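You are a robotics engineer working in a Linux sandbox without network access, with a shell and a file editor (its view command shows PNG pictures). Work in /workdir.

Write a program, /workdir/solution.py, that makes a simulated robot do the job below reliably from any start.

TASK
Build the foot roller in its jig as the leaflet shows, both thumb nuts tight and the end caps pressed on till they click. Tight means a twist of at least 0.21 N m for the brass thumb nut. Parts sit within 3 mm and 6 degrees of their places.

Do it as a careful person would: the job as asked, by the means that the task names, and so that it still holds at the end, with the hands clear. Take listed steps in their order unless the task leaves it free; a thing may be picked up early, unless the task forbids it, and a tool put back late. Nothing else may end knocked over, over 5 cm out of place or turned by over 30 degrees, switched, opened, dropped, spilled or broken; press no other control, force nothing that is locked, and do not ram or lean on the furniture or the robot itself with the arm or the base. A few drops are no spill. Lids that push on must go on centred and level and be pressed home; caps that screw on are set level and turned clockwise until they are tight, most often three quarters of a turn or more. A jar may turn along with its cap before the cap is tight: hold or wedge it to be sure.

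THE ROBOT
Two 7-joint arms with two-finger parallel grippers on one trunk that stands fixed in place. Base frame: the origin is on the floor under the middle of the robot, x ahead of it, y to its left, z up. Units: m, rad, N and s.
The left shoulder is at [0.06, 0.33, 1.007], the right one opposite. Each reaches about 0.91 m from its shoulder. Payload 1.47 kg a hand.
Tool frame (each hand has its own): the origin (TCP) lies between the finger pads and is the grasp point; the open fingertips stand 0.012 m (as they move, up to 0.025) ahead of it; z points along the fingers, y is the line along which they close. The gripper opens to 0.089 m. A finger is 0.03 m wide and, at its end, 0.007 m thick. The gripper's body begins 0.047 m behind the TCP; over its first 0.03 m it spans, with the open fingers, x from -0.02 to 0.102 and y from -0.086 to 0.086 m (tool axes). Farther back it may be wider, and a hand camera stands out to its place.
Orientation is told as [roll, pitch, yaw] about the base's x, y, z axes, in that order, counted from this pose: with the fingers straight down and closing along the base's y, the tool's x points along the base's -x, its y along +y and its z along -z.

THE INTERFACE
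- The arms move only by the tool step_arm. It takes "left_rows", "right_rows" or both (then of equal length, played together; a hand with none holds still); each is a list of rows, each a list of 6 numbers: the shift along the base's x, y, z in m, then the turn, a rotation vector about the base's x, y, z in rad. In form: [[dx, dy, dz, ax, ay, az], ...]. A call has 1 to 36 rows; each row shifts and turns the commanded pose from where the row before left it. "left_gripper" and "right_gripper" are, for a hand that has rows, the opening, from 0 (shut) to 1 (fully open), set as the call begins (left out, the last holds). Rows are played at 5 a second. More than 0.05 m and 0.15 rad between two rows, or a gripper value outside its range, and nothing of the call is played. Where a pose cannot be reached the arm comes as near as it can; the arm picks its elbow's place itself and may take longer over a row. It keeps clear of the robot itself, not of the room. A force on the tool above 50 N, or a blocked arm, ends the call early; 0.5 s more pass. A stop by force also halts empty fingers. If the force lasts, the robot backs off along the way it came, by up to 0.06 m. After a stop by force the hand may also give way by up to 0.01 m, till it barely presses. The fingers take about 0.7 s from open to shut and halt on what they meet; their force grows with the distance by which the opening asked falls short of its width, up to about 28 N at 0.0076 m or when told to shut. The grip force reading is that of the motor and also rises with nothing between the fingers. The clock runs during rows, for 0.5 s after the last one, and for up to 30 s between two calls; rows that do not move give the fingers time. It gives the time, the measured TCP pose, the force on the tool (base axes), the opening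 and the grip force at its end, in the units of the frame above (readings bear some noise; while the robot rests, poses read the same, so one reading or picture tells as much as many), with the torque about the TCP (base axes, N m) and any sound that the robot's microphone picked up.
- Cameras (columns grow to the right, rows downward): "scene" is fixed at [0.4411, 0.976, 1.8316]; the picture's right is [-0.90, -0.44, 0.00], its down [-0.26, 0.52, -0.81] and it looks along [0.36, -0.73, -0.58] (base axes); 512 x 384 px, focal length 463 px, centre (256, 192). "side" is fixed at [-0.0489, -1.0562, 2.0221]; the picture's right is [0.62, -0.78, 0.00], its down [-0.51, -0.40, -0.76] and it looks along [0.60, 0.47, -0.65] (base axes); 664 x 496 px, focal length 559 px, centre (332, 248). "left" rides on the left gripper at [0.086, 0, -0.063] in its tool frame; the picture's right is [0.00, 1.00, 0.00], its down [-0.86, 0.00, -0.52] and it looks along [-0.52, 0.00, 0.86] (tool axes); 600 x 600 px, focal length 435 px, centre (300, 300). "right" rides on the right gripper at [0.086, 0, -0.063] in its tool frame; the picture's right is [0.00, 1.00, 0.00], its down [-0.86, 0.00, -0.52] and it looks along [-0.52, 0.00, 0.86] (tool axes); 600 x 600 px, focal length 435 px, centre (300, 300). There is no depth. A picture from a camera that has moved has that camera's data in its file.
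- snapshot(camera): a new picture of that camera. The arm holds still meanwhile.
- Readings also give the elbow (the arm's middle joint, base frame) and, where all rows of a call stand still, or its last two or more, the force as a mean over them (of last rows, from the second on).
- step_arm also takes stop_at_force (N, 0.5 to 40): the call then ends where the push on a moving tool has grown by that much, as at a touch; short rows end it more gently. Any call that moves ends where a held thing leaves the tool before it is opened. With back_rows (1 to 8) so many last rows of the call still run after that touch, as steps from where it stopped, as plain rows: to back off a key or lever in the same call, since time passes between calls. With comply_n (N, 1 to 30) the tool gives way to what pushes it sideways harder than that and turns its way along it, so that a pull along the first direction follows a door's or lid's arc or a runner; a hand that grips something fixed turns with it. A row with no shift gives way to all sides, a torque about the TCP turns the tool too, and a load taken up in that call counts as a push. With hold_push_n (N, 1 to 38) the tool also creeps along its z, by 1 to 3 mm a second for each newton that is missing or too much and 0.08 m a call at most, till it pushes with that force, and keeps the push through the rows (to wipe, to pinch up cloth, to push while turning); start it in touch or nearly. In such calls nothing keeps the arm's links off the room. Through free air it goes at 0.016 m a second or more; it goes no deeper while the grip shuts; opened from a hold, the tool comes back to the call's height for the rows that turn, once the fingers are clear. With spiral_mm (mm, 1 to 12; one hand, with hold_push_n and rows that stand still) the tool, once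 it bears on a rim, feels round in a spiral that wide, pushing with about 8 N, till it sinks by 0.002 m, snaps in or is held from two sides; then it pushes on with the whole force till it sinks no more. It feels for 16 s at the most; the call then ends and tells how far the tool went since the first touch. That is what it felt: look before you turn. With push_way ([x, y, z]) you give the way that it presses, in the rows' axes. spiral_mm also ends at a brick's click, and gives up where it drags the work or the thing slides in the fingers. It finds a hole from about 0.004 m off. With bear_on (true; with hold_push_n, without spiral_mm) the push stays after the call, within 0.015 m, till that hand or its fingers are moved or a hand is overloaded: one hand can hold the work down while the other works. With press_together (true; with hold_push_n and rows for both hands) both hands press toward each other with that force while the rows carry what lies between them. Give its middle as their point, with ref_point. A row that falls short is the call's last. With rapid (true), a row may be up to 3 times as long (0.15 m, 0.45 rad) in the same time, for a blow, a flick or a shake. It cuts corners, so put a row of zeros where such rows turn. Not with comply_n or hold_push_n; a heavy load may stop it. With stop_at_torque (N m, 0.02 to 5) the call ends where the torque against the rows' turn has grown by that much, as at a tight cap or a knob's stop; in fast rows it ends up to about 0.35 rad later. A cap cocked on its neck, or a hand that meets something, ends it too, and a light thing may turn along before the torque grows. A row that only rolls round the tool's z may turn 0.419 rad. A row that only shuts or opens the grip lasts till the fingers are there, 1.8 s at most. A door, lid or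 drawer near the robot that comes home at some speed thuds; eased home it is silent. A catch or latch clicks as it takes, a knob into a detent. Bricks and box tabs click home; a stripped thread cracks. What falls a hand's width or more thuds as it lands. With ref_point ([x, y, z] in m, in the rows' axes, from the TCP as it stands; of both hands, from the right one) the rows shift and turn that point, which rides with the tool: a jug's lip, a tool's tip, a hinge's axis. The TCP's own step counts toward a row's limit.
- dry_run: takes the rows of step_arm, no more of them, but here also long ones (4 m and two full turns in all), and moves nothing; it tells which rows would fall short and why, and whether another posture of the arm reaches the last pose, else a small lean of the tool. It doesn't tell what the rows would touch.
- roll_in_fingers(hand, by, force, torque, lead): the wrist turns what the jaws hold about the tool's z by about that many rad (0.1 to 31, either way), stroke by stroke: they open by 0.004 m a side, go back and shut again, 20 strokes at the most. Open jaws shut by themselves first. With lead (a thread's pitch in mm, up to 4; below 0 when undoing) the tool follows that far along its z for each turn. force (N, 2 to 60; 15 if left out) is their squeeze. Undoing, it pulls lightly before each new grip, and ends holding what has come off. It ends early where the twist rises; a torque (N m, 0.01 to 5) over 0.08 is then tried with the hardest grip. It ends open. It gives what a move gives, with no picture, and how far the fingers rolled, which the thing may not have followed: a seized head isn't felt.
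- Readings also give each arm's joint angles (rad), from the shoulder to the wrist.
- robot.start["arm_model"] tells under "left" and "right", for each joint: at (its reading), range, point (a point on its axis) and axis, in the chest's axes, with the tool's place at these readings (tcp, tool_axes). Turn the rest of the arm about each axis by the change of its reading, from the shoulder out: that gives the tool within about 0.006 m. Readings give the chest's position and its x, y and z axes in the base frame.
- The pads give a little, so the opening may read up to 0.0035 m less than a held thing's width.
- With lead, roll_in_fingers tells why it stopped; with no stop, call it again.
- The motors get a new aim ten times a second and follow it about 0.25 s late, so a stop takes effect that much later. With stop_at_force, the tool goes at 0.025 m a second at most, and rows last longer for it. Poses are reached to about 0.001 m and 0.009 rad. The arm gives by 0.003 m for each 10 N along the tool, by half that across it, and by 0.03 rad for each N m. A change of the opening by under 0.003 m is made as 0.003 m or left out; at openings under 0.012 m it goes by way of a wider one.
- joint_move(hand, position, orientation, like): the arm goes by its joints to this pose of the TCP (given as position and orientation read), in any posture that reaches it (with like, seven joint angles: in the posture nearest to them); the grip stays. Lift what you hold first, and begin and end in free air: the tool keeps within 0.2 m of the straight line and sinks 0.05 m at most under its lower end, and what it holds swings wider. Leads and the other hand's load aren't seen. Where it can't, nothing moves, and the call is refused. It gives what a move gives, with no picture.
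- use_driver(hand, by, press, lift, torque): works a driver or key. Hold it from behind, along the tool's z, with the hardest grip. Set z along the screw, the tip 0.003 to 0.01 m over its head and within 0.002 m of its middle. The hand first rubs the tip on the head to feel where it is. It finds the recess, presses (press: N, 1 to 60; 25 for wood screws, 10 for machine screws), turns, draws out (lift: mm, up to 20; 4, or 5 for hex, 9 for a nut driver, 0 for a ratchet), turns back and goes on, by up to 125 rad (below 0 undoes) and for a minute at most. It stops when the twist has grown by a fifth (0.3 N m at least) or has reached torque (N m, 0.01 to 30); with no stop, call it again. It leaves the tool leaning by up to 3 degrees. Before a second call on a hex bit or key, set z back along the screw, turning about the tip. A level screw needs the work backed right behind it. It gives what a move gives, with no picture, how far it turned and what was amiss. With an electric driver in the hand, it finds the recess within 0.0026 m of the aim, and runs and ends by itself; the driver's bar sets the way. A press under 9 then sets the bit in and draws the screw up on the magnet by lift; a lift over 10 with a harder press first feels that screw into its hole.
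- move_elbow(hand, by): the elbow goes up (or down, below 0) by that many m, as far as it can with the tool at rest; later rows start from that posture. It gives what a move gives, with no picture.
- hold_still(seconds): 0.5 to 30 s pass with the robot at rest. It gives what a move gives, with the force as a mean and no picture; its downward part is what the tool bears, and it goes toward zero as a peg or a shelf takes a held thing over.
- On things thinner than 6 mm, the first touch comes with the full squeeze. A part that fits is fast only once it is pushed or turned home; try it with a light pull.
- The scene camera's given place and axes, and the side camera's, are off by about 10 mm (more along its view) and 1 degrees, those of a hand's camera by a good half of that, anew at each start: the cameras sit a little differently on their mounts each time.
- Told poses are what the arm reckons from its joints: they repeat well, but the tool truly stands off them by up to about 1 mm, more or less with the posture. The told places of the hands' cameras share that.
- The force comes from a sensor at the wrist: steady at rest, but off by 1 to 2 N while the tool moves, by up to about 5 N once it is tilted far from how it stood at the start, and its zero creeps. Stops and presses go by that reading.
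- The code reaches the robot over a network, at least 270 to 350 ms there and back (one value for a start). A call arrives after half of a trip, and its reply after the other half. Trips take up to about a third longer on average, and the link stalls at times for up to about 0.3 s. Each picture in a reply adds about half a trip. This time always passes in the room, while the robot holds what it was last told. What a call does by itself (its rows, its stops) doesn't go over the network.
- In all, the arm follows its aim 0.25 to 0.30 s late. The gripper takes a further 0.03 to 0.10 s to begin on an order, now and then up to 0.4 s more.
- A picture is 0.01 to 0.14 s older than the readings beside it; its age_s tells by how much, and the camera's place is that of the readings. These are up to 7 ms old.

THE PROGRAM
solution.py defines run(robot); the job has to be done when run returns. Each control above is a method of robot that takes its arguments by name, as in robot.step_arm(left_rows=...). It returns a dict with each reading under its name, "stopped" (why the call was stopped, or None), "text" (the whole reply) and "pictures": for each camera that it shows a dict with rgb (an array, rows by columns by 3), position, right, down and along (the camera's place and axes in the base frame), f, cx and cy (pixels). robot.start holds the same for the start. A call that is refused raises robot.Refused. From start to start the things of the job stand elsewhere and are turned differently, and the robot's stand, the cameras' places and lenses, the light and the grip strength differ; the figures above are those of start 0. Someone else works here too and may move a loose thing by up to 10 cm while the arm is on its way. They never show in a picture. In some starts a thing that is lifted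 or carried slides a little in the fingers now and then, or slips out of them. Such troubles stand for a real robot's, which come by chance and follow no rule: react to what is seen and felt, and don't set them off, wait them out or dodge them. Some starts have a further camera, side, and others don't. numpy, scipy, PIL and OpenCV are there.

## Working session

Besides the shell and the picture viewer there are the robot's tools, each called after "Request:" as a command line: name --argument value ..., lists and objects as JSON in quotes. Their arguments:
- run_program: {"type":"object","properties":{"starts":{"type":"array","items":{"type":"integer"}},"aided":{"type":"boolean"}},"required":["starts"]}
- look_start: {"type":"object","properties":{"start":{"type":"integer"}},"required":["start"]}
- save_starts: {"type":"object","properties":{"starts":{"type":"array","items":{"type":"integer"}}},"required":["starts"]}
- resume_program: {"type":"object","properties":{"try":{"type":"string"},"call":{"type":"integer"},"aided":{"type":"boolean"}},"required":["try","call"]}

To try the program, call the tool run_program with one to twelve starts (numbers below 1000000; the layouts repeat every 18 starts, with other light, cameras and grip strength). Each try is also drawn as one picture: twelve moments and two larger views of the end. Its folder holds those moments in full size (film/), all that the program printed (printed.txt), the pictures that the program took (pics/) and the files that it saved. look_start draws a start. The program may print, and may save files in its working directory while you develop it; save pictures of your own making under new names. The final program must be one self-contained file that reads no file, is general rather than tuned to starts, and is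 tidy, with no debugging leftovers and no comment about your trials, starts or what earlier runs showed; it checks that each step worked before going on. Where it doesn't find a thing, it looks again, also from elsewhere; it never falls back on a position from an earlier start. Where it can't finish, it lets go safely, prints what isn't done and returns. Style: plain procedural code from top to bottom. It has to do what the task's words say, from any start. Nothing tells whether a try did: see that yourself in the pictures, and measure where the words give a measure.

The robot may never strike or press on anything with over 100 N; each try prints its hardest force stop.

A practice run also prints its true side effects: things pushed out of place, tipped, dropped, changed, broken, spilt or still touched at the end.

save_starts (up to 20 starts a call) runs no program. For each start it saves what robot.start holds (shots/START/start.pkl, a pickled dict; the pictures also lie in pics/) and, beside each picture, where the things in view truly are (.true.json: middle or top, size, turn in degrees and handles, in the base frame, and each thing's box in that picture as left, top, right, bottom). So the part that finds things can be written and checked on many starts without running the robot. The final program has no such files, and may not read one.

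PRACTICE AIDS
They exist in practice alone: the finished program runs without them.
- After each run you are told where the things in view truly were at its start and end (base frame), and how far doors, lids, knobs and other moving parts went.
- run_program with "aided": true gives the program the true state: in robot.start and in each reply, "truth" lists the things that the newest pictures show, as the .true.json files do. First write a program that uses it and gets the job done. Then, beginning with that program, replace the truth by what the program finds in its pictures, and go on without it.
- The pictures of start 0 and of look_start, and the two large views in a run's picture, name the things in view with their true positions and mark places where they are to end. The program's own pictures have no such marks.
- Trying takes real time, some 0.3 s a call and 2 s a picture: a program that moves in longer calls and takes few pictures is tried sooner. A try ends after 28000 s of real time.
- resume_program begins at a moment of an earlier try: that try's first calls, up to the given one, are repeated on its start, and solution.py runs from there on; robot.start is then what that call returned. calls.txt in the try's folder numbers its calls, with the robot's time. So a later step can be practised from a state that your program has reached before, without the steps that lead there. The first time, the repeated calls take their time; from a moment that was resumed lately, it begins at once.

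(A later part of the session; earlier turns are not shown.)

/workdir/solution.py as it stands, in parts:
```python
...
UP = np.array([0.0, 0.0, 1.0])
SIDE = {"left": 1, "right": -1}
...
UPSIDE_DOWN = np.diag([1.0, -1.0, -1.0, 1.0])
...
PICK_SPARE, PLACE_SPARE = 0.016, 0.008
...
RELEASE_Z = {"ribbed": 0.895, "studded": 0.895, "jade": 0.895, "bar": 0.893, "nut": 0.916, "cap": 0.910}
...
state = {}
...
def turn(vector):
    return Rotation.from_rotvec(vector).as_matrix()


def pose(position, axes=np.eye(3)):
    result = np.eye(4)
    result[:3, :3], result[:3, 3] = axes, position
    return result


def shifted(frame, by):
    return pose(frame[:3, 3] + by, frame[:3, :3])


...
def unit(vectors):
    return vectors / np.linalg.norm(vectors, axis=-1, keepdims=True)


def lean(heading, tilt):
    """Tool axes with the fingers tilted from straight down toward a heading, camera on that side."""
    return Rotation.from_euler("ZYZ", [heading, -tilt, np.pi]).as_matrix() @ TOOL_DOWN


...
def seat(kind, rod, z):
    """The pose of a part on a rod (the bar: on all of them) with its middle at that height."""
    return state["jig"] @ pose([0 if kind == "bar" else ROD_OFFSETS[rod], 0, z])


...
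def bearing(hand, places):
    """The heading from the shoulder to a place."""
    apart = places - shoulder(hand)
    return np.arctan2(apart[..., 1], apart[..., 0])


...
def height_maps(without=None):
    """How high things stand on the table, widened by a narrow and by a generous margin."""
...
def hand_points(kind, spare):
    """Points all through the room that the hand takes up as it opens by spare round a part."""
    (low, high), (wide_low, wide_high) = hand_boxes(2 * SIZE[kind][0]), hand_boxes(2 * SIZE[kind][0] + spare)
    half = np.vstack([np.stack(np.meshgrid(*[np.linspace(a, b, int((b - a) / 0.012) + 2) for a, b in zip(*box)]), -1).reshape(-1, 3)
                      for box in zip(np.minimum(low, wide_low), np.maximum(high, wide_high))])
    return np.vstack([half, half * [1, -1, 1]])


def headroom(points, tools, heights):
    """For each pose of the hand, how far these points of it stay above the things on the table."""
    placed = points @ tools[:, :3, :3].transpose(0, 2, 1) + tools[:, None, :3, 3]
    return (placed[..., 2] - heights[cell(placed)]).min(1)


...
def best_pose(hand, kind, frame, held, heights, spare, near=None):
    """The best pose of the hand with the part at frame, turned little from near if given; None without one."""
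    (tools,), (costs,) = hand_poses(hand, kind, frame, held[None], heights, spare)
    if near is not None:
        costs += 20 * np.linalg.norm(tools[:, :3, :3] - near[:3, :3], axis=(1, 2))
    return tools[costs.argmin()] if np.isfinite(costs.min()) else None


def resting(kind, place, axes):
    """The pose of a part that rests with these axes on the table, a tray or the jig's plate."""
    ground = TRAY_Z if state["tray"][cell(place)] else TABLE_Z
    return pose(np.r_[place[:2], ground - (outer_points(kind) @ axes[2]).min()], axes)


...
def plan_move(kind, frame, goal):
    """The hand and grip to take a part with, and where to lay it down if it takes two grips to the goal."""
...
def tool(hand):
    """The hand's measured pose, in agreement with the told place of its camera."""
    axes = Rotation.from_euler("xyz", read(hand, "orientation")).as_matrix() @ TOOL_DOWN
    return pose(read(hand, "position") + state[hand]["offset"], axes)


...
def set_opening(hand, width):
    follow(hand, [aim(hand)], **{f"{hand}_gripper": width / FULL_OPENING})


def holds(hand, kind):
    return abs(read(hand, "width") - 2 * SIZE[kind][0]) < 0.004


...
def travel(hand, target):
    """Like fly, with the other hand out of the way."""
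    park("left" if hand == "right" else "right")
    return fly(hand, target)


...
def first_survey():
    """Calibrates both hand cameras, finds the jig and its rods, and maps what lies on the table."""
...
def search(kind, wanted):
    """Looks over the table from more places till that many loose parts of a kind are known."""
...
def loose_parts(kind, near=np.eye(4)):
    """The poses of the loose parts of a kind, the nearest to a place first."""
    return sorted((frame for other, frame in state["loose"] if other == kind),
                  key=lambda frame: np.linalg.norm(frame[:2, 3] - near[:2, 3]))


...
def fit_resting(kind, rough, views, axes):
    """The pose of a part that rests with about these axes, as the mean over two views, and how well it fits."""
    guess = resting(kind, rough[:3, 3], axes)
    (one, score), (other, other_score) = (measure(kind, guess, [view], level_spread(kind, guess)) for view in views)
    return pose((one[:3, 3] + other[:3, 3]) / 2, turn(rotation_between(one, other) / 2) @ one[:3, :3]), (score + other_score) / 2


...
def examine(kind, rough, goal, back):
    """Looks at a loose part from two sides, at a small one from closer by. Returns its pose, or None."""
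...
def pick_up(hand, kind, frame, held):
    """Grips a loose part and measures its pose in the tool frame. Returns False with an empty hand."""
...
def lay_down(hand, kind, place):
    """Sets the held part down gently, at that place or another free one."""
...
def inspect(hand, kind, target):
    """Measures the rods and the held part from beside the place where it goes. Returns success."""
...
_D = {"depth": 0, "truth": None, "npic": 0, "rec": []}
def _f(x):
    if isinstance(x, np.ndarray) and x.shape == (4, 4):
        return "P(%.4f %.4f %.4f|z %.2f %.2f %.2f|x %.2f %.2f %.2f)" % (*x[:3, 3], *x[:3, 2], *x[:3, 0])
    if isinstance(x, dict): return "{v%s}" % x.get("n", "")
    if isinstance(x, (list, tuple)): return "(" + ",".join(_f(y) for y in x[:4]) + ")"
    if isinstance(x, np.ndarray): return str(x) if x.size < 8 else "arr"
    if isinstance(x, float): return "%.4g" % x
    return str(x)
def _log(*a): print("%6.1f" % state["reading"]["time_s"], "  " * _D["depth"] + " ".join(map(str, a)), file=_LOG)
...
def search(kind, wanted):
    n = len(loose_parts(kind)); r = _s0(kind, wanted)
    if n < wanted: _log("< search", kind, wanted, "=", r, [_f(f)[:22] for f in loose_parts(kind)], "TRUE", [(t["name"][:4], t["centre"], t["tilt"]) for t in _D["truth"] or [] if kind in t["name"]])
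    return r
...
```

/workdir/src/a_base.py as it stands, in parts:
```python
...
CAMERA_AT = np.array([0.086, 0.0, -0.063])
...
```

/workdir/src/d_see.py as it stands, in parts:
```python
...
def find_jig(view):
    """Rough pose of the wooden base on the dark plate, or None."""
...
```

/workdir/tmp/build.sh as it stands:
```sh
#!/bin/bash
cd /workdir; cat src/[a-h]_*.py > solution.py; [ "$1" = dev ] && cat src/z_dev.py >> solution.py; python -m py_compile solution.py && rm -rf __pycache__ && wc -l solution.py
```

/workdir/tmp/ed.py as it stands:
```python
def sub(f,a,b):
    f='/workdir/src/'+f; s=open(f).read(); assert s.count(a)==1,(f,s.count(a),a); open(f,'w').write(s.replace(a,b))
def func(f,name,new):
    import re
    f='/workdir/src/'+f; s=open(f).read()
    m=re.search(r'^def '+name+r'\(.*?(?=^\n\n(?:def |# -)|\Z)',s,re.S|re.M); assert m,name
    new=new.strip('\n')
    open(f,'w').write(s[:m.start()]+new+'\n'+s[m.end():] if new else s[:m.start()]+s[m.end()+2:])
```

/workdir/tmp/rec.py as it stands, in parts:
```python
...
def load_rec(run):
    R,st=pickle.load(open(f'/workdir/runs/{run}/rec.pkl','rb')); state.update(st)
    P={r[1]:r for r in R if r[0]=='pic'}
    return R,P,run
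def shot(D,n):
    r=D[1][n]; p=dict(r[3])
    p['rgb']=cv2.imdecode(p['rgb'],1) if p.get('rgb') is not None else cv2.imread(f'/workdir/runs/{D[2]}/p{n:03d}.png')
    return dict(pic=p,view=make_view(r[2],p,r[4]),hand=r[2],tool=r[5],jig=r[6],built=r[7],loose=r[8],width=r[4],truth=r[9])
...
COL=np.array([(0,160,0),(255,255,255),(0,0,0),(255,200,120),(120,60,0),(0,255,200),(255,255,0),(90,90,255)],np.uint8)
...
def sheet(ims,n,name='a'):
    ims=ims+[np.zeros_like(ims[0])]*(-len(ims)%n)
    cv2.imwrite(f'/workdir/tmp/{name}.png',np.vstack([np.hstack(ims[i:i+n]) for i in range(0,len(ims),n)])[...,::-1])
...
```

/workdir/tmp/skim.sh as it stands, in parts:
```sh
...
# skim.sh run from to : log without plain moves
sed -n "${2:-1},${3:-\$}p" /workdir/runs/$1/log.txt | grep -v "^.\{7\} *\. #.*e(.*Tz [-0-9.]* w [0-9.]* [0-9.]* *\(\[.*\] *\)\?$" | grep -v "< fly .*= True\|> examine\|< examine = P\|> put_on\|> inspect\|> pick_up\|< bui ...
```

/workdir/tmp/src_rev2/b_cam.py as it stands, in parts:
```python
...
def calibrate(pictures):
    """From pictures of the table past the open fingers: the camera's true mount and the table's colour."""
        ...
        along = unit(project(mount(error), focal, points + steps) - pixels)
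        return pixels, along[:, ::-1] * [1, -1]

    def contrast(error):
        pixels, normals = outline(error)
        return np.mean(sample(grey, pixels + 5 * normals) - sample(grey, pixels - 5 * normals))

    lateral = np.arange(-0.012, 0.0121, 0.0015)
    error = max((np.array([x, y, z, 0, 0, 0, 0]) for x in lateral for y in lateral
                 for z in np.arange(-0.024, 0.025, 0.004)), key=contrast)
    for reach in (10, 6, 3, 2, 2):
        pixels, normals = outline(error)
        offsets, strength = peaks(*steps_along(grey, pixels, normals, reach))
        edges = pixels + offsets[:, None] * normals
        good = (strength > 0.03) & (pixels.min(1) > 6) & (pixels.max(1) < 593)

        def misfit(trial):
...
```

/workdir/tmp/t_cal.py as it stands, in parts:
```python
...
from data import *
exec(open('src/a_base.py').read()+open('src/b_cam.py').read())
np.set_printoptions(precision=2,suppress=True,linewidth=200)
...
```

View /workdir/tmp/a.png

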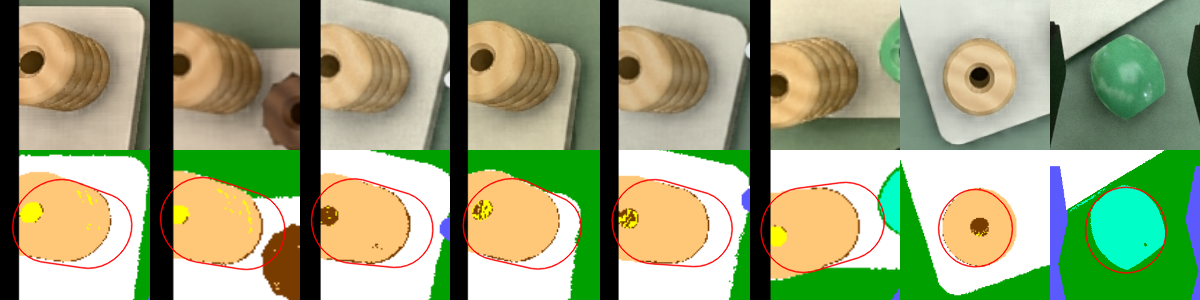

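```bash
cd /workdir && cat > tmp/x_drop.py <<'E'

# ---- experiment: drop small parts and pick them up again
_fl0 = fit_loose_part
def _true(kind, p):
    T = [t for t in _D["truth"] or [] if kind in t["name"] and np.linalg.norm(t["centre"][:2] - p[:2]) < .015]
    return T[0] if T else None
def fit_loose_part(kind, rough, views):
    F, s = _fl0(kind, rough, views); t = _true(kind, F[:3, 3])
    tilt = np.degrees(np.arccos(np.clip(F[2, 2], -1, 1)))
    _log("FIT", kind, [v["n"] for v in views], "fit %.0f %.2f" % (tilt, s), "true", t and (t["tilt"], ((F[:3, 3] - t["centre"]) * 1e3).round(0)))
    if t and t["tilt"] > 170 and tilt < 10: F, s = fit_resting(kind, rough, views, UPSIDE_DOWN[:3, :3])
    return F, s
def build():
    first_survey()
    rng = np.random.default_rng(int(state["jig"][0, 3] * 1e6) % 9999)
    for kind in ("nut", "cap"):
        goal = seat(kind, 0, RELEASE_Z[kind]); last = goal; drops = 0
        for attempt in range(11):
            if state["reading"]["time_s"] > (330 if kind == "nut" else 620): break
            if not search(kind, 2) and not loose_parts(kind): break
            choices = loose_parts(kind, last)
            if attempt == 0 and kind == "cap":
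                tr = [t["centre"] for t in state["robot"].start["truth"] if "cap" in t["name"]]
                if tr: choices = loose_parts(kind, pose(tr[0]))
            frame = examine(kind, choices[0], goal, (0.09, 0.12, 0.06)[attempt % 3])
            plan = None if frame is None else plan_move(kind, frame, goal)
            if plan is None: continue
            hand, held, place = plan
            if not pick_up(hand, kind, frame, held): continue
            if place is not None:
                lay_down(hand, kind, place); last = place; continue
            target = best_pose(hand, kind, goal, state["held"], height_maps(), PLACE_SPARE)
            if target is not None and frame[2, 2] < .9: _log("RECOVERED?", kind, inspect(hand, kind, target))
            if not holds(hand, kind): continue
            spot = np.r_[state["jig"][:2, 3] + [-0.125, rng.uniform(-.1, .1)], 0.78]
            g = np.arcsin(state["held"][0, 2]); tip = (0.7, 1.2, 1.5, 1.9)[rng.integers(4)]
            T = pose(spot, lean(bearing(hand, spot) + SIDE[hand] * -0.9, max(g - tip * .8, -.75)) @ turn([0, 0, 0]))
            T = pose(spot, turn(unit(np.cross(UP, T[:3, 1])) * rng.uniform(-.45, .45)) @ T[:3, :3])
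            T = shifted(T, UP * max(0.008 - headroom(hand_points(kind, .02), T[None], height_maps()[1])[0], 0))
            if not travel(hand, T):
                lay_down(hand, kind, frame); continue
            _log("DROP", kind, _f(tool(hand) @ state["held"]))
            set_opening(hand, .05); last = pose(spot); state["loose"].append((kind, resting(kind, spot, np.eye(3))))
            state[hand]["failed"] = []
E
tmp/build.sh dev && cat tmp/x_drop.py >> solution.py && python -m py_compile solution.py && rm -rf __pycache__
```

```text
1400 solution.py
```

Request:
run_program --starts '[0,1,2,4,5,7,10,13]' --aided true

```text
start 0: the program ran to its end; ended at 651 s after 328 calls; force stops 0; side effects: sole cap on the floor; picture: runs/018_start0/film.png
truly, at the start (base frame, m): ribbed roller middle [0.648, 0.2, 0.768], turned -81.0 degrees; studded roller middle [0.734, 0.142, 0.768], turned -81.0 degrees; studded roller middle [0.678, -0.541, 0.768], turned -90.0 degrees; ribbed roller middle [0.682, -0.01, 0.768], turned -81.0 degrees; studded roller middle [0.678, -0.399, 0.768], turned -90.0 degrees; jade roller middle [0.628, 0.129, 0.768], turned -135.0 degrees; jade roller middle [0.764, 0.068, 0.768], turned -168.0 degrees; studded roller middle [0.678, -0.612, 0.768], turned -90.0 degrees; ribbed roller middle [0.705, 0.201, 0.768], turned 94.0 degrees; studded roller middle [0.678, -0.47, 0.768], turned -90.0 degrees; studded roller middle [0.671, 0.06, 0.768], turned -81.0 degrees; ribbed roller middle [0.757, 0.002, 0.768], turned -81.0 degrees; side bar middle [0.76, -0.505, 0.757], turned -90.0 degrees; brass thumb nut middle [0.608, -0.399, 0.758], turned 90.0 degrees; black end cap middle [0.587, -0.522, 0.757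], turned 134.0 degrees; brass thumb nut middle [0.608, -0.47, 0.758], turned 90.0 degrees
truly, at the end (base frame, m): ribbed roller middle [0.648, 0.2, 0.768], turned -81.0 degrees; studded roller middle [0.734, 0.142, 0.768], turned -81.0 degrees; studded roller middle [0.678, -0.541, 0.768], turned -90.0 degrees; ribbed roller middle [0.682, -0.01, 0.768], turned -81.0 degrees; studded roller middle [0.678, -0.399, 0.768], turned -90.0 degrees; jade roller middle [0.628, 0.129, 0.768], turned -135.0 degrees; jade roller middle [0.764, 0.068, 0.768], turned -168.0 degrees; studded roller middle [0.678, -0.612, 0.768], turned -90.0 degrees; ribbed roller middle [0.705, 0.201, 0.768], turned 94.0 degrees; studded roller middle [0.678, -0.47, 0.768], turned -90.0 degrees; studded roller middle [0.671, 0.06, 0.768], turned -81.0 degrees; ribbed roller middle [0.757, 0.002, 0.768], turned -81.0 degrees; side bar middle [0.76, -0.505, 0.757], turned -90.0 degrees; brass thumb nut middle [0.537, -0.336, 0.753], turned 132.0 degrees; black end cap middle [0.672, 0.056, 0.008], turned 150.0 degrees; brass thumb nut middle [0.608, -0.47, 0.758], turned 90.0 degrees
The foot roller is built.
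t=651 pics=84

start 1: the program ran to its end; ended at 706 s after 358 calls; force stops 0; side effects: sole cap on the floor; picture: runs/018_start1/film.png
truly, at the start (base frame, m): ribbed roller middle [0.652, 0.211, 0.768], turned -90.0 degrees; studded roller middle [0.728, 0.14, 0.768], turned -90.0 degrees; studded roller middle [0.678, -0.541, 0.768], turned -90.0 degrees; ribbed roller middle [0.652, -0.002, 0.768], turned -90.0 degrees; studded roller middle [0.678, -0.399, 0.768], turned -90.0 degrees; jade roller middle [0.652, 0.14, 0.768], turned -90.0 degrees; jade roller middle [0.796, 0.09, 0.759], turned 103.0 degrees; studded roller middle [0.657, -0.611, 0.768], turned -168.0 degrees; ribbed roller middle [0.751, 0.197, 0.768], turned -177.0 degrees; studded roller middle [0.678, -0.47, 0.768], turned -90.0 degrees; studded roller middle [0.652, 0.069, 0.768], turned -90.0 degrees; ribbed roller middle [0.728, -0.002, 0.768], turned -90.0 degrees; side bar middle [0.76, -0.505, 0.757], turned -90.0 degrees; brass thumb nut middle [0.608, -0.399, 0.758], turned 90.0 degrees; black end cap middle [0.611, -0.523, 0.757], turned -103.0 degrees; brass thumb nut middle [0.608, -0.47, 0.758], turned 90.0 degrees
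truly, at the end (base frame, m): ribbed roller middle [0.652, 0.211, 0.768], turned -90.0 degrees; studded roller middle [0.728, 0.14, 0.768], turned -90.0 degrees; studded roller middle [0.678, -0.541, 0.768], turned -90.0 degrees; ribbed roller middle [0.652, -0.002, 0.768], turned -90.0 degrees; studded roller middle [0.678, -0.399, 0.768], turned -90.0 degrees; jade roller middle [0.652, 0.14, 0.768], turned -90.0 degrees; jade roller middle [0.796, 0.09, 0.759], turned 103.0 degrees; studded roller middle [0.687, -0.609, 0.768], turned -166.0 degrees; ribbed roller middle [0.751, 0.197, 0.768], turned -177.0 degrees; studded roller middle [0.678, -0.47, 0.768], turned -90.0 degrees; studded roller middle [0.652, 0.069, 0.768], turned -90.0 degrees; ribbed roller middle [0.728, -0.002, 0.768], turned -90.0 degrees; side bar middle [0.76, -0.505, 0.757], turned -90.0 degrees; brass thumb nut middle [0.633, -0.269, 0.753], turned 155.0 degrees; black end cap middle [0.261, -0.293, 0.008], turned -94.0 degrees; brass thumb nut middle [0.608, -0.47, 0.758], turned 90.0 degrees
The foot roller is built.
t=706 pics=93

start 2: the program ran to its end; ended at 637 s after 310 calls; force stops 0; side effects: none; picture: runs/018_start2/film.png
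truly, at the start (base frame, m): ribbed roller middle [0.505, 0.305, 0.768], turned -91.0 degrees; studded roller middle [0.565, 0.243, 0.768], turned -125.0 degrees; studded roller middle [0.528, -0.441, 0.768], turned -90.0 degrees; ribbed roller middle [0.5, 0.092, 0.768], turned -91.0 degrees; studded roller middle [0.528, -0.299, 0.768], turned -90.0 degrees; jade roller middle [0.503, 0.234, 0.768], turned -91.0 degrees; jade roller middle [0.595, 0.15, 0.768], turned 58.0 degrees; studded roller middle [0.523, -0.502, 0.768], turned -156.0 degrees; ribbed roller middle [0.581, 0.304, 0.768], turned -91.0 degrees; studded roller middle [0.528, -0.37, 0.768], turned -90.0 degrees; studded roller middle [0.502, 0.163, 0.768], turned -91.0 degrees; ribbed roller middle [0.576, 0.091, 0.768], turned -91.0 degrees; side bar middle [0.61, -0.405, 0.757], turned -90.0 degrees; brass thumb nut middle [0.458, -0.299, 0.758], turned 90.0 degrees; black end cap middle [0.458, -0.441, 0.757], turned 90.0 degrees; brass thumb nut middle [0.458, -0.37, 0.758], turned 90.0 degrees
truly, at the end (base frame, m): ribbed roller middle [0.505, 0.305, 0.768], turned -91.0 degrees; studded roller middle [0.565, 0.243, 0.768], turned -125.0 degrees; studded roller middle [0.528, -0.441, 0.768], turned -90.0 degrees; ribbed roller middle [0.5, 0.092, 0.768], turned -91.0 degrees; studded roller middle [0.528, -0.299, 0.768], turned -90.0 degrees; jade roller middle [0.503, 0.234, 0.768], turned -91.0 degrees; jade roller middle [0.595, 0.15, 0.768], turned 58.0 degrees; studded roller middle [0.523, -0.502, 0.768], turned -156.0 degrees; ribbed roller middle [0.581, 0.304, 0.768], turned -91.0 degrees; studded roller middle [0.528, -0.37, 0.768], turned -90.0 degrees; studded roller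 middle [0.502, 0.163, 0.768], turned -91.0 degrees; ribbed roller middle [0.576, 0.091, 0.768], turned -91.0 degrees; side bar middle [0.61, -0.405, 0.757], turned -90.0 degrees; brass thumb nut middle [0.458, -0.299, 0.758], turned 90.0 degrees; black end cap middle [0.512, -0.192, 0.749], turned -155.0 degrees; brass thumb nut middle [0.458, -0.37, 0.758], turned 90.0 degrees
The foot roller is built.
t=637 pics=78

start 4: the program ran to its end; ended at 700 s after 319 calls; force stops 0; side effects: none; picture: runs/018_start4/film.png
truly, at the start (base frame, m): ribbed roller middle [0.496, 0.213, 0.768], turned -90.0 degrees; studded roller middle [0.598, 0.156, 0.768], turned -170.0 degrees; studded roller middle [0.528, -0.541, 0.768], turned -90.0 degrees; ribbed roller middle [0.496, 0.0, 0.768], turned -90.0 degrees; studded roller middle [0.528, -0.399, 0.768], turned -90.0 degrees; jade roller middle [0.516, 0.142, 0.768], turned -180.0 degrees; jade roller middle [0.572, 0.071, 0.768], turned -90.0 degrees; studded roller middle [0.528, -0.612, 0.768], turned -90.0 degrees; ribbed roller middle [0.572, 0.213, 0.768], turned -90.0 degrees; studded roller middle [0.528, -0.47, 0.768], turned -90.0 degrees; studded roller middle [0.496, 0.071, 0.768], turned -90.0 degrees; ribbed roller middle [0.572, 0.0, 0.768], turned -90.0 degrees; side bar middle [0.61, -0.505, 0.757], turned -90.0 degrees; brass thumb nut middle [0.458, -0.399, 0.758], turned 90.0 degrees; black end cap middle [0.458, -0.541, 0.757], turned 90.0 degrees; brass thumb nut middle [0.458, -0.47, 0.758], turned 90.0 degrees
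truly, at the end (base frame, m): ribbed roller middle [0.496, 0.213, 0.768], turned -90.0 degrees; studded roller middle [0.598, 0.156, 0.768], turned -170.0 degrees; studded roller middle [0.528, -0.541, 0.768], turned -90.0 degrees; ribbed roller middle [0.496, 0.0, 0.768], turned -90.0 degrees; studded roller middle [0.528, -0.399, 0.768], turned -90.0 degrees; jade roller middle [0.516, 0.142, 0.768], turned -180.0 degrees; jade roller middle [0.572, 0.071, 0.768], turned -90.0 degrees; studded roller middle [0.528, -0.612, 0.768], turned -90.0 degrees; ribbed roller middle [0.572, 0.213, 0.768], turned -90.0 degrees; studded roller middle [0.528, -0.47, 0.768], turned -90.0 degrees; studded roller middle [0.496, 0.071, 0.768], turned -90.0 degrees; ribbed roller middle [0.572, 0.0, 0.768], turned -90.0 degrees; side bar middle [0.61, -0.505, 0.757], turned -90.0 degrees; brass thumb nut middle [0.424, -0.176, 0.749], turned 112.0 degrees; black end cap middle [0.438, -0.353, 0.749], turned 15.0 degrees; brass thumb nut middle [0.458, -0.47, 0.758], turned 90.0 degrees
The foot roller is built.
t=700 pics=68

start 5: the program ran to its end; ended at 85 s after 48 calls; force stops 0; side effects: none; picture: runs/018_start5/film.png
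truly, at the start (base frame, m): ribbed roller middle [0.662, 0.411, 0.768], turned -93.0 degrees; studded roller middle [0.786, 0.285, 0.763], turned 98.0 degrees; studded roller middle [0.678, -0.351, 0.768], turned -21.0 degrees; ribbed roller middle [0.649, 0.198, 0.768], turned -93.0 degrees; studded roller middle [0.678, -0.199, 0.768], turned -90.0 degrees; jade roller middle [0.658, 0.34, 0.768], turned -93.0 degrees; jade roller middle [0.729, 0.264, 0.768], turned -93.0 degrees; studded roller middle [0.66, -0.444, 0.768], turned 174.0 degrees; ribbed roller middle [0.749, 0.35, 0.768], turned 132.0 degrees; studded roller middle [0.678, -0.27, 0.768], turned -90.0 degrees; studded roller middle [0.653, 0.269, 0.768], turned -93.0 degrees; ribbed roller middle [0.725, 0.193, 0.768], turned -93.0 degrees; side bar middle [0.76, -0.305, 0.757], turned -90.0 degrees; brass thumb nut middle [0.608, -0.199, 0.758], turned 90.0 degrees; black end cap middle [0.608, -0.341, 0.757], turned 90.0 degrees; brass thumb nut middle [0.608, -0.27, 0.758], turned 90.0 degrees
truly, at the end (base frame, m): ribbed roller middle [0.662, 0.411, 0.768], turned -93.0 degrees; studded roller middle [0.786, 0.285, 0.763], turned 98.0 degrees; studded roller middle [0.678, -0.351, 0.768], turned -21.0 degrees; ribbed roller middle [0.649, 0.198, 0.768], turned -93.0 degrees; studded roller middle [0.678, -0.199, 0.768], turned -90.0 degrees; jade roller middle [0.658, 0.34, 0.768], turned -93.0 degrees; jade roller middle [0.729, 0.264, 0.768], turned -93.0 degrees; studded roller middle [0.66, -0.444, 0.768], turned 174.0 degrees; ribbed roller middle [0.749, 0.35, 0.768], turned 132.0 degrees; studded roller middle [0.678, -0.27, 0.768], turned -90.0 degrees; studded roller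 middle [0.653, 0.269, 0.768], turned -93.0 degrees; ribbed roller middle [0.725, 0.193, 0.768], turned -93.0 degrees; side bar middle [0.76, -0.305, 0.757], turned -90.0 degrees; brass thumb nut middle [0.608, -0.199, 0.758], turned 90.0 degrees; black end cap middle [0.608, -0.341, 0.757], turned 90.0 degrees; brass thumb nut middle [0.608, -0.27, 0.758], turned 90.0 degrees
Stopped because the jig was not found. Not done: first layer of rollers, second layer of rollers, third layer of rollers, side bar, left thumb nut, right thumb nut, left end cap, right end cap.
t=85 pics=18

start 7: the program ran to its end; ended at 608 s after 305 calls; force stops 0; side effects: sole cap on the floor; sole cap on the floor; picture: runs/018_start7/film.png
truly, at the start (base frame, m): ribbed roller middle [0.553, 0.303, 0.768], turned -92.0 degrees; studded roller middle [0.627, 0.23, 0.768], turned -92.0 degrees; studded roller middle [0.578, -0.441, 0.768], turned -90.0 degrees; ribbed roller middle [0.546, 0.09, 0.768], turned -92.0 degrees; studded roller middle [0.578, -0.299, 0.768], turned -90.0 degrees; jade roller middle [0.551, 0.232, 0.768], turned -92.0 degrees; jade roller middle [0.728, 0.168, 0.759], turned -107.0 degrees; studded roller middle [0.562, -0.503, 0.768], turned 13.0 degrees; ribbed roller middle [0.629, 0.301, 0.768], turned -92.0 degrees; studded roller middle [0.578, -0.37, 0.768], turned -90.0 degrees; studded roller middle [0.548, 0.161, 0.768], turned -92.0 degrees; ribbed roller middle [0.622, 0.088, 0.768], turned -92.0 degrees; side bar middle [0.66, -0.405, 0.757], turned -90.0 degrees; brass thumb nut middle [0.508, -0.299, 0.758], turned 90.0 degrees; black end cap middle [0.508, -0.441, 0.757], turned 90.0 degrees; brass thumb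 nut middle [0.508, -0.37, 0.758], turned 90.0 degrees
truly, at the end (base frame, m): ribbed roller middle [0.553, 0.303, 0.768], turned -92.0 degrees; studded roller middle [0.627, 0.23, 0.768], turned -92.0 degrees; studded roller middle [0.578, -0.441, 0.768], turned -90.0 degrees; ribbed roller middle [0.546, 0.09, 0.768], turned -92.0 degrees; studded roller middle [0.578, -0.299, 0.768], turned -90.0 degrees; jade roller middle [0.551, 0.232, 0.768], turned -92.0 degrees; jade roller middle [0.728, 0.168, 0.759], turned -107.0 degrees; studded roller middle [0.562, -0.503, 0.768], turned 13.0 degrees; ribbed roller middle [0.629, 0.301, 0.768], turned -92.0 degrees; studded roller middle [0.578, -0.37, 0.768], turned -90.0 degrees; studded roller middle [0.548, 0.161, 0.768], turned -92.0 degrees; ribbed roller middle [0.622, 0.088, 0.768], turned -92.0 degrees; side bar middle [0.66, -0.405, 0.757], turned -90.0 degrees; brass thumb nut middle [0.469, -0.101, 0.753], turned 176.0 degrees; brass thumb nut middle [0.508, -0.37, 0.758], turned 90.0 degrees; black end cap middle [0.273, -0.072, 0.009], turned -145.0 degrees
The foot roller is built.
t=608 pics=80

start 10: the program ran to its end; ended at 632 s after 291 calls; force stops 0; side effects: none; picture: runs/018_start10/film.png
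truly, at the start (base frame, m): ribbed roller middle [0.615, 0.411, 0.768], turned -95.0 degrees; studded roller middle [0.684, 0.334, 0.768], turned -95.0 degrees; studded roller middle [0.625, -0.329, 0.768], turned 60.0 degrees; ribbed roller middle [0.595, 0.199, 0.768], turned -95.0 degrees; studded roller middle [0.628, -0.199, 0.768], turned -90.0 degrees; jade roller middle [0.618, 0.352, 0.768], turned 98.0 degrees; jade roller middle [0.748, 0.254, 0.759], turned -74.0 degrees; studded roller middle [0.614, -0.401, 0.768], turned 176.0 degrees; ribbed roller middle [0.703, 0.414, 0.768], turned 26.0 degrees; studded roller middle [0.628, -0.27, 0.768], turned -90.0 degrees; studded roller middle [0.602, 0.27, 0.768], turned -95.0 degrees; ribbed roller middle [0.67, 0.192, 0.768], turned -95.0 degrees; side bar middle [0.71, -0.305, 0.757], turned -90.0 degrees; brass thumb nut middle [0.558, -0.199, 0.758], turned 90.0 degrees; black end cap middle [0.558, -0.341, 0.757], turned 90.0 degrees; brass thumb nut middle [0.558, -0.27, 0.758], turned 90.0 degrees
truly, at the end (base frame, m): ribbed roller middle [0.615, 0.411, 0.768], turned -95.0 degrees; studded roller middle [0.684, 0.334, 0.768], turned -95.0 degrees; studded roller middle [0.625, -0.329, 0.768], turned 60.0 degrees; ribbed roller middle [0.595, 0.199, 0.768], turned -95.0 degrees; studded roller middle [0.628, -0.199, 0.768], turned -90.0 degrees; jade roller middle [0.618, 0.352, 0.768], turned 98.0 degrees; jade roller middle [0.748, 0.254, 0.759], turned -74.0 degrees; studded roller middle [0.614, -0.401, 0.768], turned 176.0 degrees; ribbed roller middle [0.703, 0.414, 0.768], turned 26.0 degrees; studded roller middle [0.628, -0.27, 0.768], turned -90.0 degrees; studded roller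 middle [0.602, 0.27, 0.768], turned -95.0 degrees; ribbed roller middle [0.67, 0.192, 0.768], turned -95.0 degrees; side bar middle [0.71, -0.305, 0.757], turned -90.0 degrees; brass thumb nut middle [0.497, 0.012, 0.749], turned -99.0 degrees; black end cap middle [0.547, -0.029, 0.748], turned 140.0 degrees; brass thumb nut middle [0.558, -0.27, 0.758], turned 90.0 degrees
The foot roller is built.
t=632 pics=59

start 13: the program ran to its end; ended at 629 s after 290 calls; force stops 0; side effects: none; picture: runs/018_start13/film.png
truly, at the start (base frame, m): ribbed roller middle [0.615, 0.353, 0.768], turned -93.0 degrees; studded roller middle [0.714, 0.277, 0.768], turned -91.0 degrees; studded roller middle [0.628, -0.391, 0.768], turned -90.0 degrees; ribbed roller middle [0.604, 0.141, 0.768], turned -93.0 degrees; studded roller middle [0.628, -0.249, 0.768], turned -90.0 degrees; jade roller middle [0.611, 0.283, 0.768], turned -93.0 degrees; jade roller middle [0.703, 0.211, 0.768], turned 110.0 degrees; studded roller middle [0.628, -0.462, 0.768], turned -90.0 degrees; ribbed roller middle [0.713, 0.338, 0.768], turned 55.0 degrees; studded roller middle [0.628, -0.32, 0.768], turned -90.0 degrees; studded roller middle [0.607, 0.212, 0.768], turned -93.0 degrees; ribbed roller middle [0.679, 0.137, 0.768], turned -93.0 degrees; side bar middle [0.71, -0.355, 0.757], turned -90.0 degrees; brass thumb nut middle [0.558, -0.249, 0.758], turned 90.0 degrees; black end cap middle [0.558, -0.391, 0.757], turned 90.0 degrees; brass thumb nut middle [0.558, -0.32, 0.758], turned 90.0 degrees
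truly, at the end (base frame, m): ribbed roller middle [0.615, 0.353, 0.768], turned -93.0 degrees; studded roller middle [0.714, 0.277, 0.768], turned -91.0 degrees; studded roller middle [0.628, -0.391, 0.768], turned -90.0 degrees; ribbed roller middle [0.604, 0.141, 0.768], turned -93.0 degrees; studded roller middle [0.628, -0.249, 0.768], turned -90.0 degrees; jade roller middle [0.611, 0.283, 0.768], turned -93.0 degrees; jade roller middle [0.703, 0.211, 0.768], turned 110.0 degrees; studded roller middle [0.628, -0.462, 0.768], turned -90.0 degrees; ribbed roller middle [0.713, 0.338, 0.768], turned 55.0 degrees; studded roller middle [0.628, -0.32, 0.768], turned -90.0 degrees; studded roller middle [0.607, 0.212, 0.768], turned -93.0 degrees; ribbed roller middle [0.679, 0.137, 0.768], turned -93.0 degrees; side bar middle [0.71, -0.355, 0.757], turned -90.0 degrees; brass thumb nut middle [0.568, -0.073, 0.753], turned -152.0 degrees; black end cap middle [0.532, -0.017, 0.748], turned 7.0 degrees; brass thumb nut middle [0.558, -0.32, 0.758], turned 90.0 degrees
The foot roller is built.
t=629 pics=60
```

```bash
cd /workdir/tmp && grep "calibrate\|rods" ../runs/018_start5/log.txt | cut -c1-150; python - <<'E'
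from rec import *
D=load_rec('018_start5'); ims=[]
for n in (2,5,4):
    s=shot(D,n); print(n,s['hand'],find_jig(s['view'])); ims+=[cv2.resize(s['pic']['rgb'],(400,400))]
for n in (2,5,4):
    s=shot(D,n); ims+=[cv2.resize(COL[s['view']['material']],(400,400))]
sheet(ims,3)
E
```

```text
   9.7   calibrate [ -0.6587   0.6896 -11.4403] [161. 184. 160.] 0.9435759327377824
  24.1   calibrate [ 0. -0.  0.] [182. 214. 195.] 0.19886363636363635
  38.9   calibrate [ -0.4782   0.6065 -11.2143] [164. 184. 159.] 0.9324750394114555
  53.3   calibrate [ 0. -0.  0.] [176. 204. 186.] 0.19878361075544174
  67.1   calibrate [ -0.6074   0.8557 -11.2668] [172. 197. 171.] 0.9435759327377824
  79.7   calibrate [ 0. -0.  0.] [168. 198. 181.] 0.19886363636363635
2 right [[ 0.    -1.     0.     0.732]
 [ 1.     0.     0.     0.001]
 [ 0.     0.     1.     0.   ]
 [ 0.     0.     0.     1.   ]]
5 left [[ 0.    -1.     0.     0.729]
 [ 1.     0.     0.     0.001]
 [ 0.     0.     1.     0.   ]
 [ 0.     0.     0.     1.   ]]
4 left [[ 0.    -1.     0.     0.729]
 [ 1.     0.     0.     0.002]
 [ 0.     0.     1.     0.   ]
 [ 0.     0.     0.     1.   ]]
```

View /workdir/tmp/a.png

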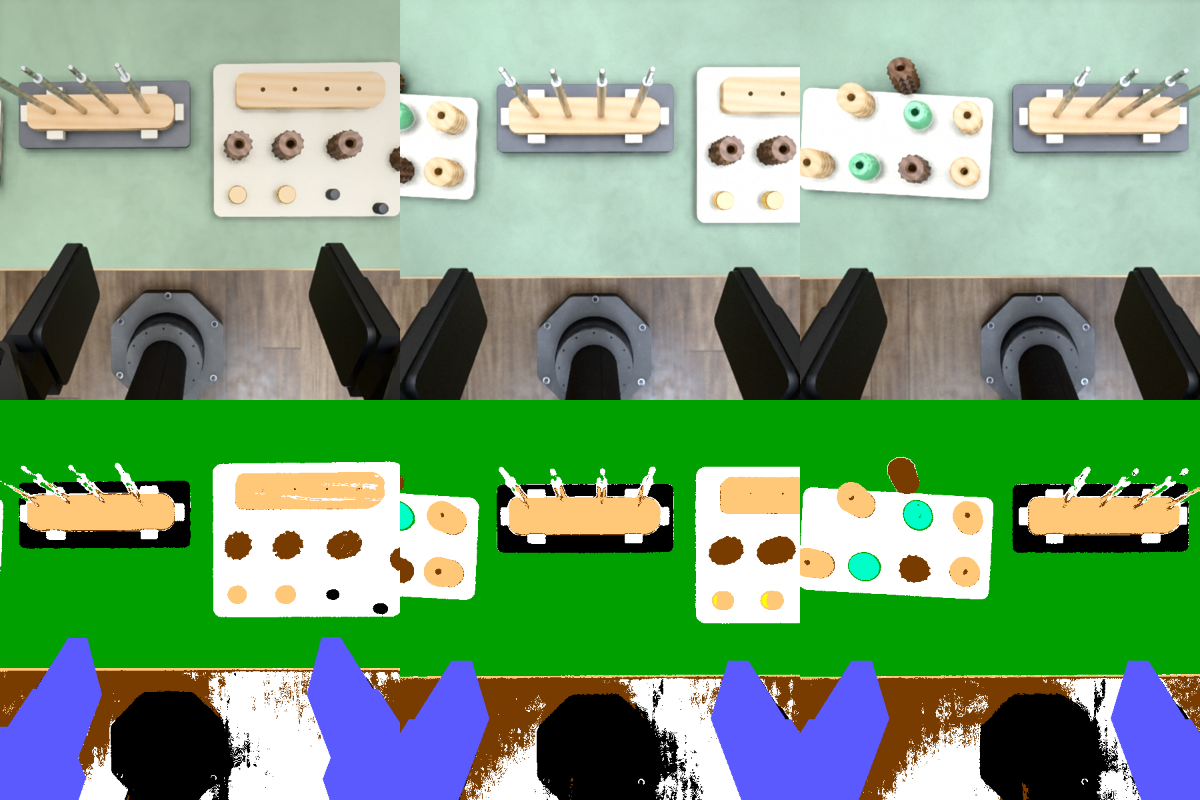

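```bash
cd /workdir/tmp && python - <<'E'
from ed import *
sub('b_cam.py','np.array([x, y, z, 0, 0, 0, 0])','np.array([x, y, z, 0, 0, 0, 0.3])')
from rec import *
D=load_rec('018_start5')
for ns in ((3,4,5),(9,10,11),(0,1,2)):
    m,t,q=calibrate([shot(D,n)['pic'] for n in ns]); print((m[:3,3]-CAMERA_AT)*1e3,t,q)
E
for r in ../runs/018_start{0,1,2,4}; do echo "== $r"; grep "FIT\|RECOV\|< pick_up\|< lay_down\|plan_move.*None *cpu\|DROP\|examine = None\|left the tool" $r/log.txt | sed 's/|x [-0-9. ]*)/)/g; s/cpu [0-9.]*//; s/  */ /g; s/array//; s/ P(.*|z/ z/; s/< pick_up = /pu /' | cut -c1-80 | awk '{printf "%s | ", $0} /DROP/{print ""}' | sed 's/ *[0-9]*\.[0-9] \(FIT\|pu\|RECOV\|<\|DROP\)/ \1/g' | cut -c1-520; echo; done
```

```text
[ 0.116 -0.846  0.62 ] [182. 214. 195.] 0.7842498410680229
[ 0.001 -0.936  0.498] [176. 204. 186.] 0.7728884590586719
[ -0.659   0.69  -11.44 ] [161. 184. 160.] 0.9435759327377824
== ../runs/018_start0
 FIT nut [7, 8] fit 0 0.98 true (0, ([0., 1., 1.])) | pu True | DROP nut z 0.21 0.82 0.53) | 
 FIT nut [11, 12] fit 90 0.91 true (90, ([-0., -0., 1.])) | pu True | < lay_down = None | FIT nut [15, 16] fit 90 0.88 true (90, ([-1., 0., 1.])) | pu True | RECOVERED? nut True | DROP nut z 0.16 0.93 0.34) | 
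 FIT nut [20, 21] fit 90 0.92 true (90, ([-1., -0., 1.])) | pu True | RECOVERED? nut True | DROP nut z 0.28 0.88 0.39) | 
 FIT nut [25, 26] fit 90 0.92 true (90, ([-0., -1., 1.])) | pu True | RECOVERED? nut True | DROP nut z 0.52 0.38 0.77) | 
 FIT nut [30, 31] fit 0 0.94 true (0, ([-0., -0., 0.])) | pu True | DROP nut z 0.46 0.82 0.34) | 
 FIT cap [34, 35] fit 0 0.94 true (0, ([-0., 1., -0.])) | pu True | DROP cap z 0.46 0.68 0.57) | 
 < examine = None | FIT cap [58, 59] fit 0 0.94 true None | pu True | DROP cap z 0.28 0.90 0.34) | 
 FIT cap [80, 81] fit 0 0.68 true None | pu True | DROP cap z 0.02 0.85 0.53) | 

== ../runs/018_start1
 FIT nut [7, 8] fit 0 0.97 true (0, ([1., 1., 1.])) | pu True | DROP nut z 0.53 0.81 0.26) | 
 FIT nut [11, 12] fit 0 0.98 true (180, ([-1., 0., 0.])) | pu True | < lay_down = None | FIT nut [15, 16] fit 90 0.91 true (90, ([0., 1., 1.])) | pu True | RECOVERED? nut True | DROP nut z 0.45 0.89 -0.09) | 
 < examine = None | FIT nut [22, 23] fit 90 0.91 true (90, ([0., 1., 1.])) | pu True | RECOVERED? nut True | DROP nut z 0.15 0.89 0.43) | 
 FIT nut [27, 28] fit 90 0.92 true (90, ([ 0., -0., 1.])) | pu True | < lay_down = None | FIT nut [31, 32] fit 90 0.95 true (90, ([1., 0., 1.])) | pu True | RECOVERED? nut True | DROP nut z 0.38 0.74 0.56) | 
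 FIT cap [36, 37] fit 0 0.98 true (0, ([ 1., 1., -0.])) | pu True | DROP cap z 0.18 0.95 0.25) | 
 < examine = None | FIT cap [45, 46] fit 0 0.75 true (90, ([ 1., -0., -1.])) | pu True | DROP cap z 0.60 0.72 0.35) | 
 < examine = None | FIT cap [69, 70] fit 0 0.98 true None | pu True | DROP cap z 0.35 0.74 0.57) | 
 FIT cap [91, 92] fit 0 0.72 true (180, ([ 2., -1., -0.])) | < plan_move cap z 0.00 -0.00 -1.00) = None  | 

== ../runs/018_start2
 < plan_move nut z 0.00 0.00 1.00) = None  | < examine = None | < examine = None | < examine = None | < examine = None | < examine = None | < examine = None | < examine = None | < examine = None | < examine = None | < examine = None | FIT cap [51, 52] fit 0 0.96 true (0, ([ 0., -0., -0.])) | pu True | DROP cap z 0.17 0.95 0.27) | 
 < examine = None | FIT cap [57, 58] fit 90 0.78 true (90, ([ 1., 1., -0.])) | pu True | RECOVERED? cap True | DROP cap z -0.16 -0.92 0.37) | 
 FIT cap [62, 63] fit 0 0.79 true (180, ([ 1., -0., 0.])) | pu True | < lay_down = None | FIT cap [66, 67] fit 90 0.78 true (90, ([-2., 0., -0.])) | pu True | RECOVERED? cap True | DROP cap z 0.47 0.70 0.53) | 
 < examine = None | FIT cap [76, 77] fit 90 0.74 true (90, ([ 1., -1., -0.])) | < plan_move cap z -0.43 0.90 0.00) = None  | 

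== ../runs/018_start4
 FIT nut [7, 8] fit 0 0.99 true (0, ([1., 0., 1.])) | pu True | DROP nut z 0.31 0.91 0.27) | 
 < examine = None | FIT nut [13, 14] fit 90 0.93 true (90, ([-2., -1., 1.])) | pu True | RECOVERED? nut True | DROP nut z 0.38 0.40 0.83) | 
 FIT nut [18, 19] fit 0 0.81 true (46, ([ 1., 2., -3.])) | pu True | DROP nut z 0.27 0.89 0.36) | 
 < examine = None | FIT nut [24, 25] fit 0 0.96 true (0, ([0., 0., 0.])) | pu True | DROP nut z 0.23 0.97 0.12) | 
 FIT nut [28, 29] fit 0 0.99 true (180, ([ 0., -0., 0.])) | pu True | < lay_down = None | FIT nut [32, 33] fit 0 0.97 true (180, ([ 0., -0., 0.])) | pu True | < lay_down = None | FIT cap [36, 37] fit 0 0.97 true (0, ([ 1., 0., -0.])) | pu True | DROP cap z 0.45 0.81 0.36) | 
 < examine = None | FIT cap [42, 43] fit 0 0.57 true (0, ([-2., 0., -0.])) | pu True | DROP cap z -0.10 0.63 0.77) | 
 < examine = None | FIT cap [48, 49] fit 90 0.74 true (127, ([-4., -0., -0.])) | pu True | < lay_down = None | FIT cap [52, 53] fit 90 0.80 true (127, ([-1., -0., -0.])) | pu True | DROP cap z 0.36 0.81 0.46) | 
 < examine = None | FIT cap [64, 65] fit 0 0.64 true (127, ([ 3., -0., -1.])) | pu True | DROP cap z 0.46 0.81 0.35) | 
```

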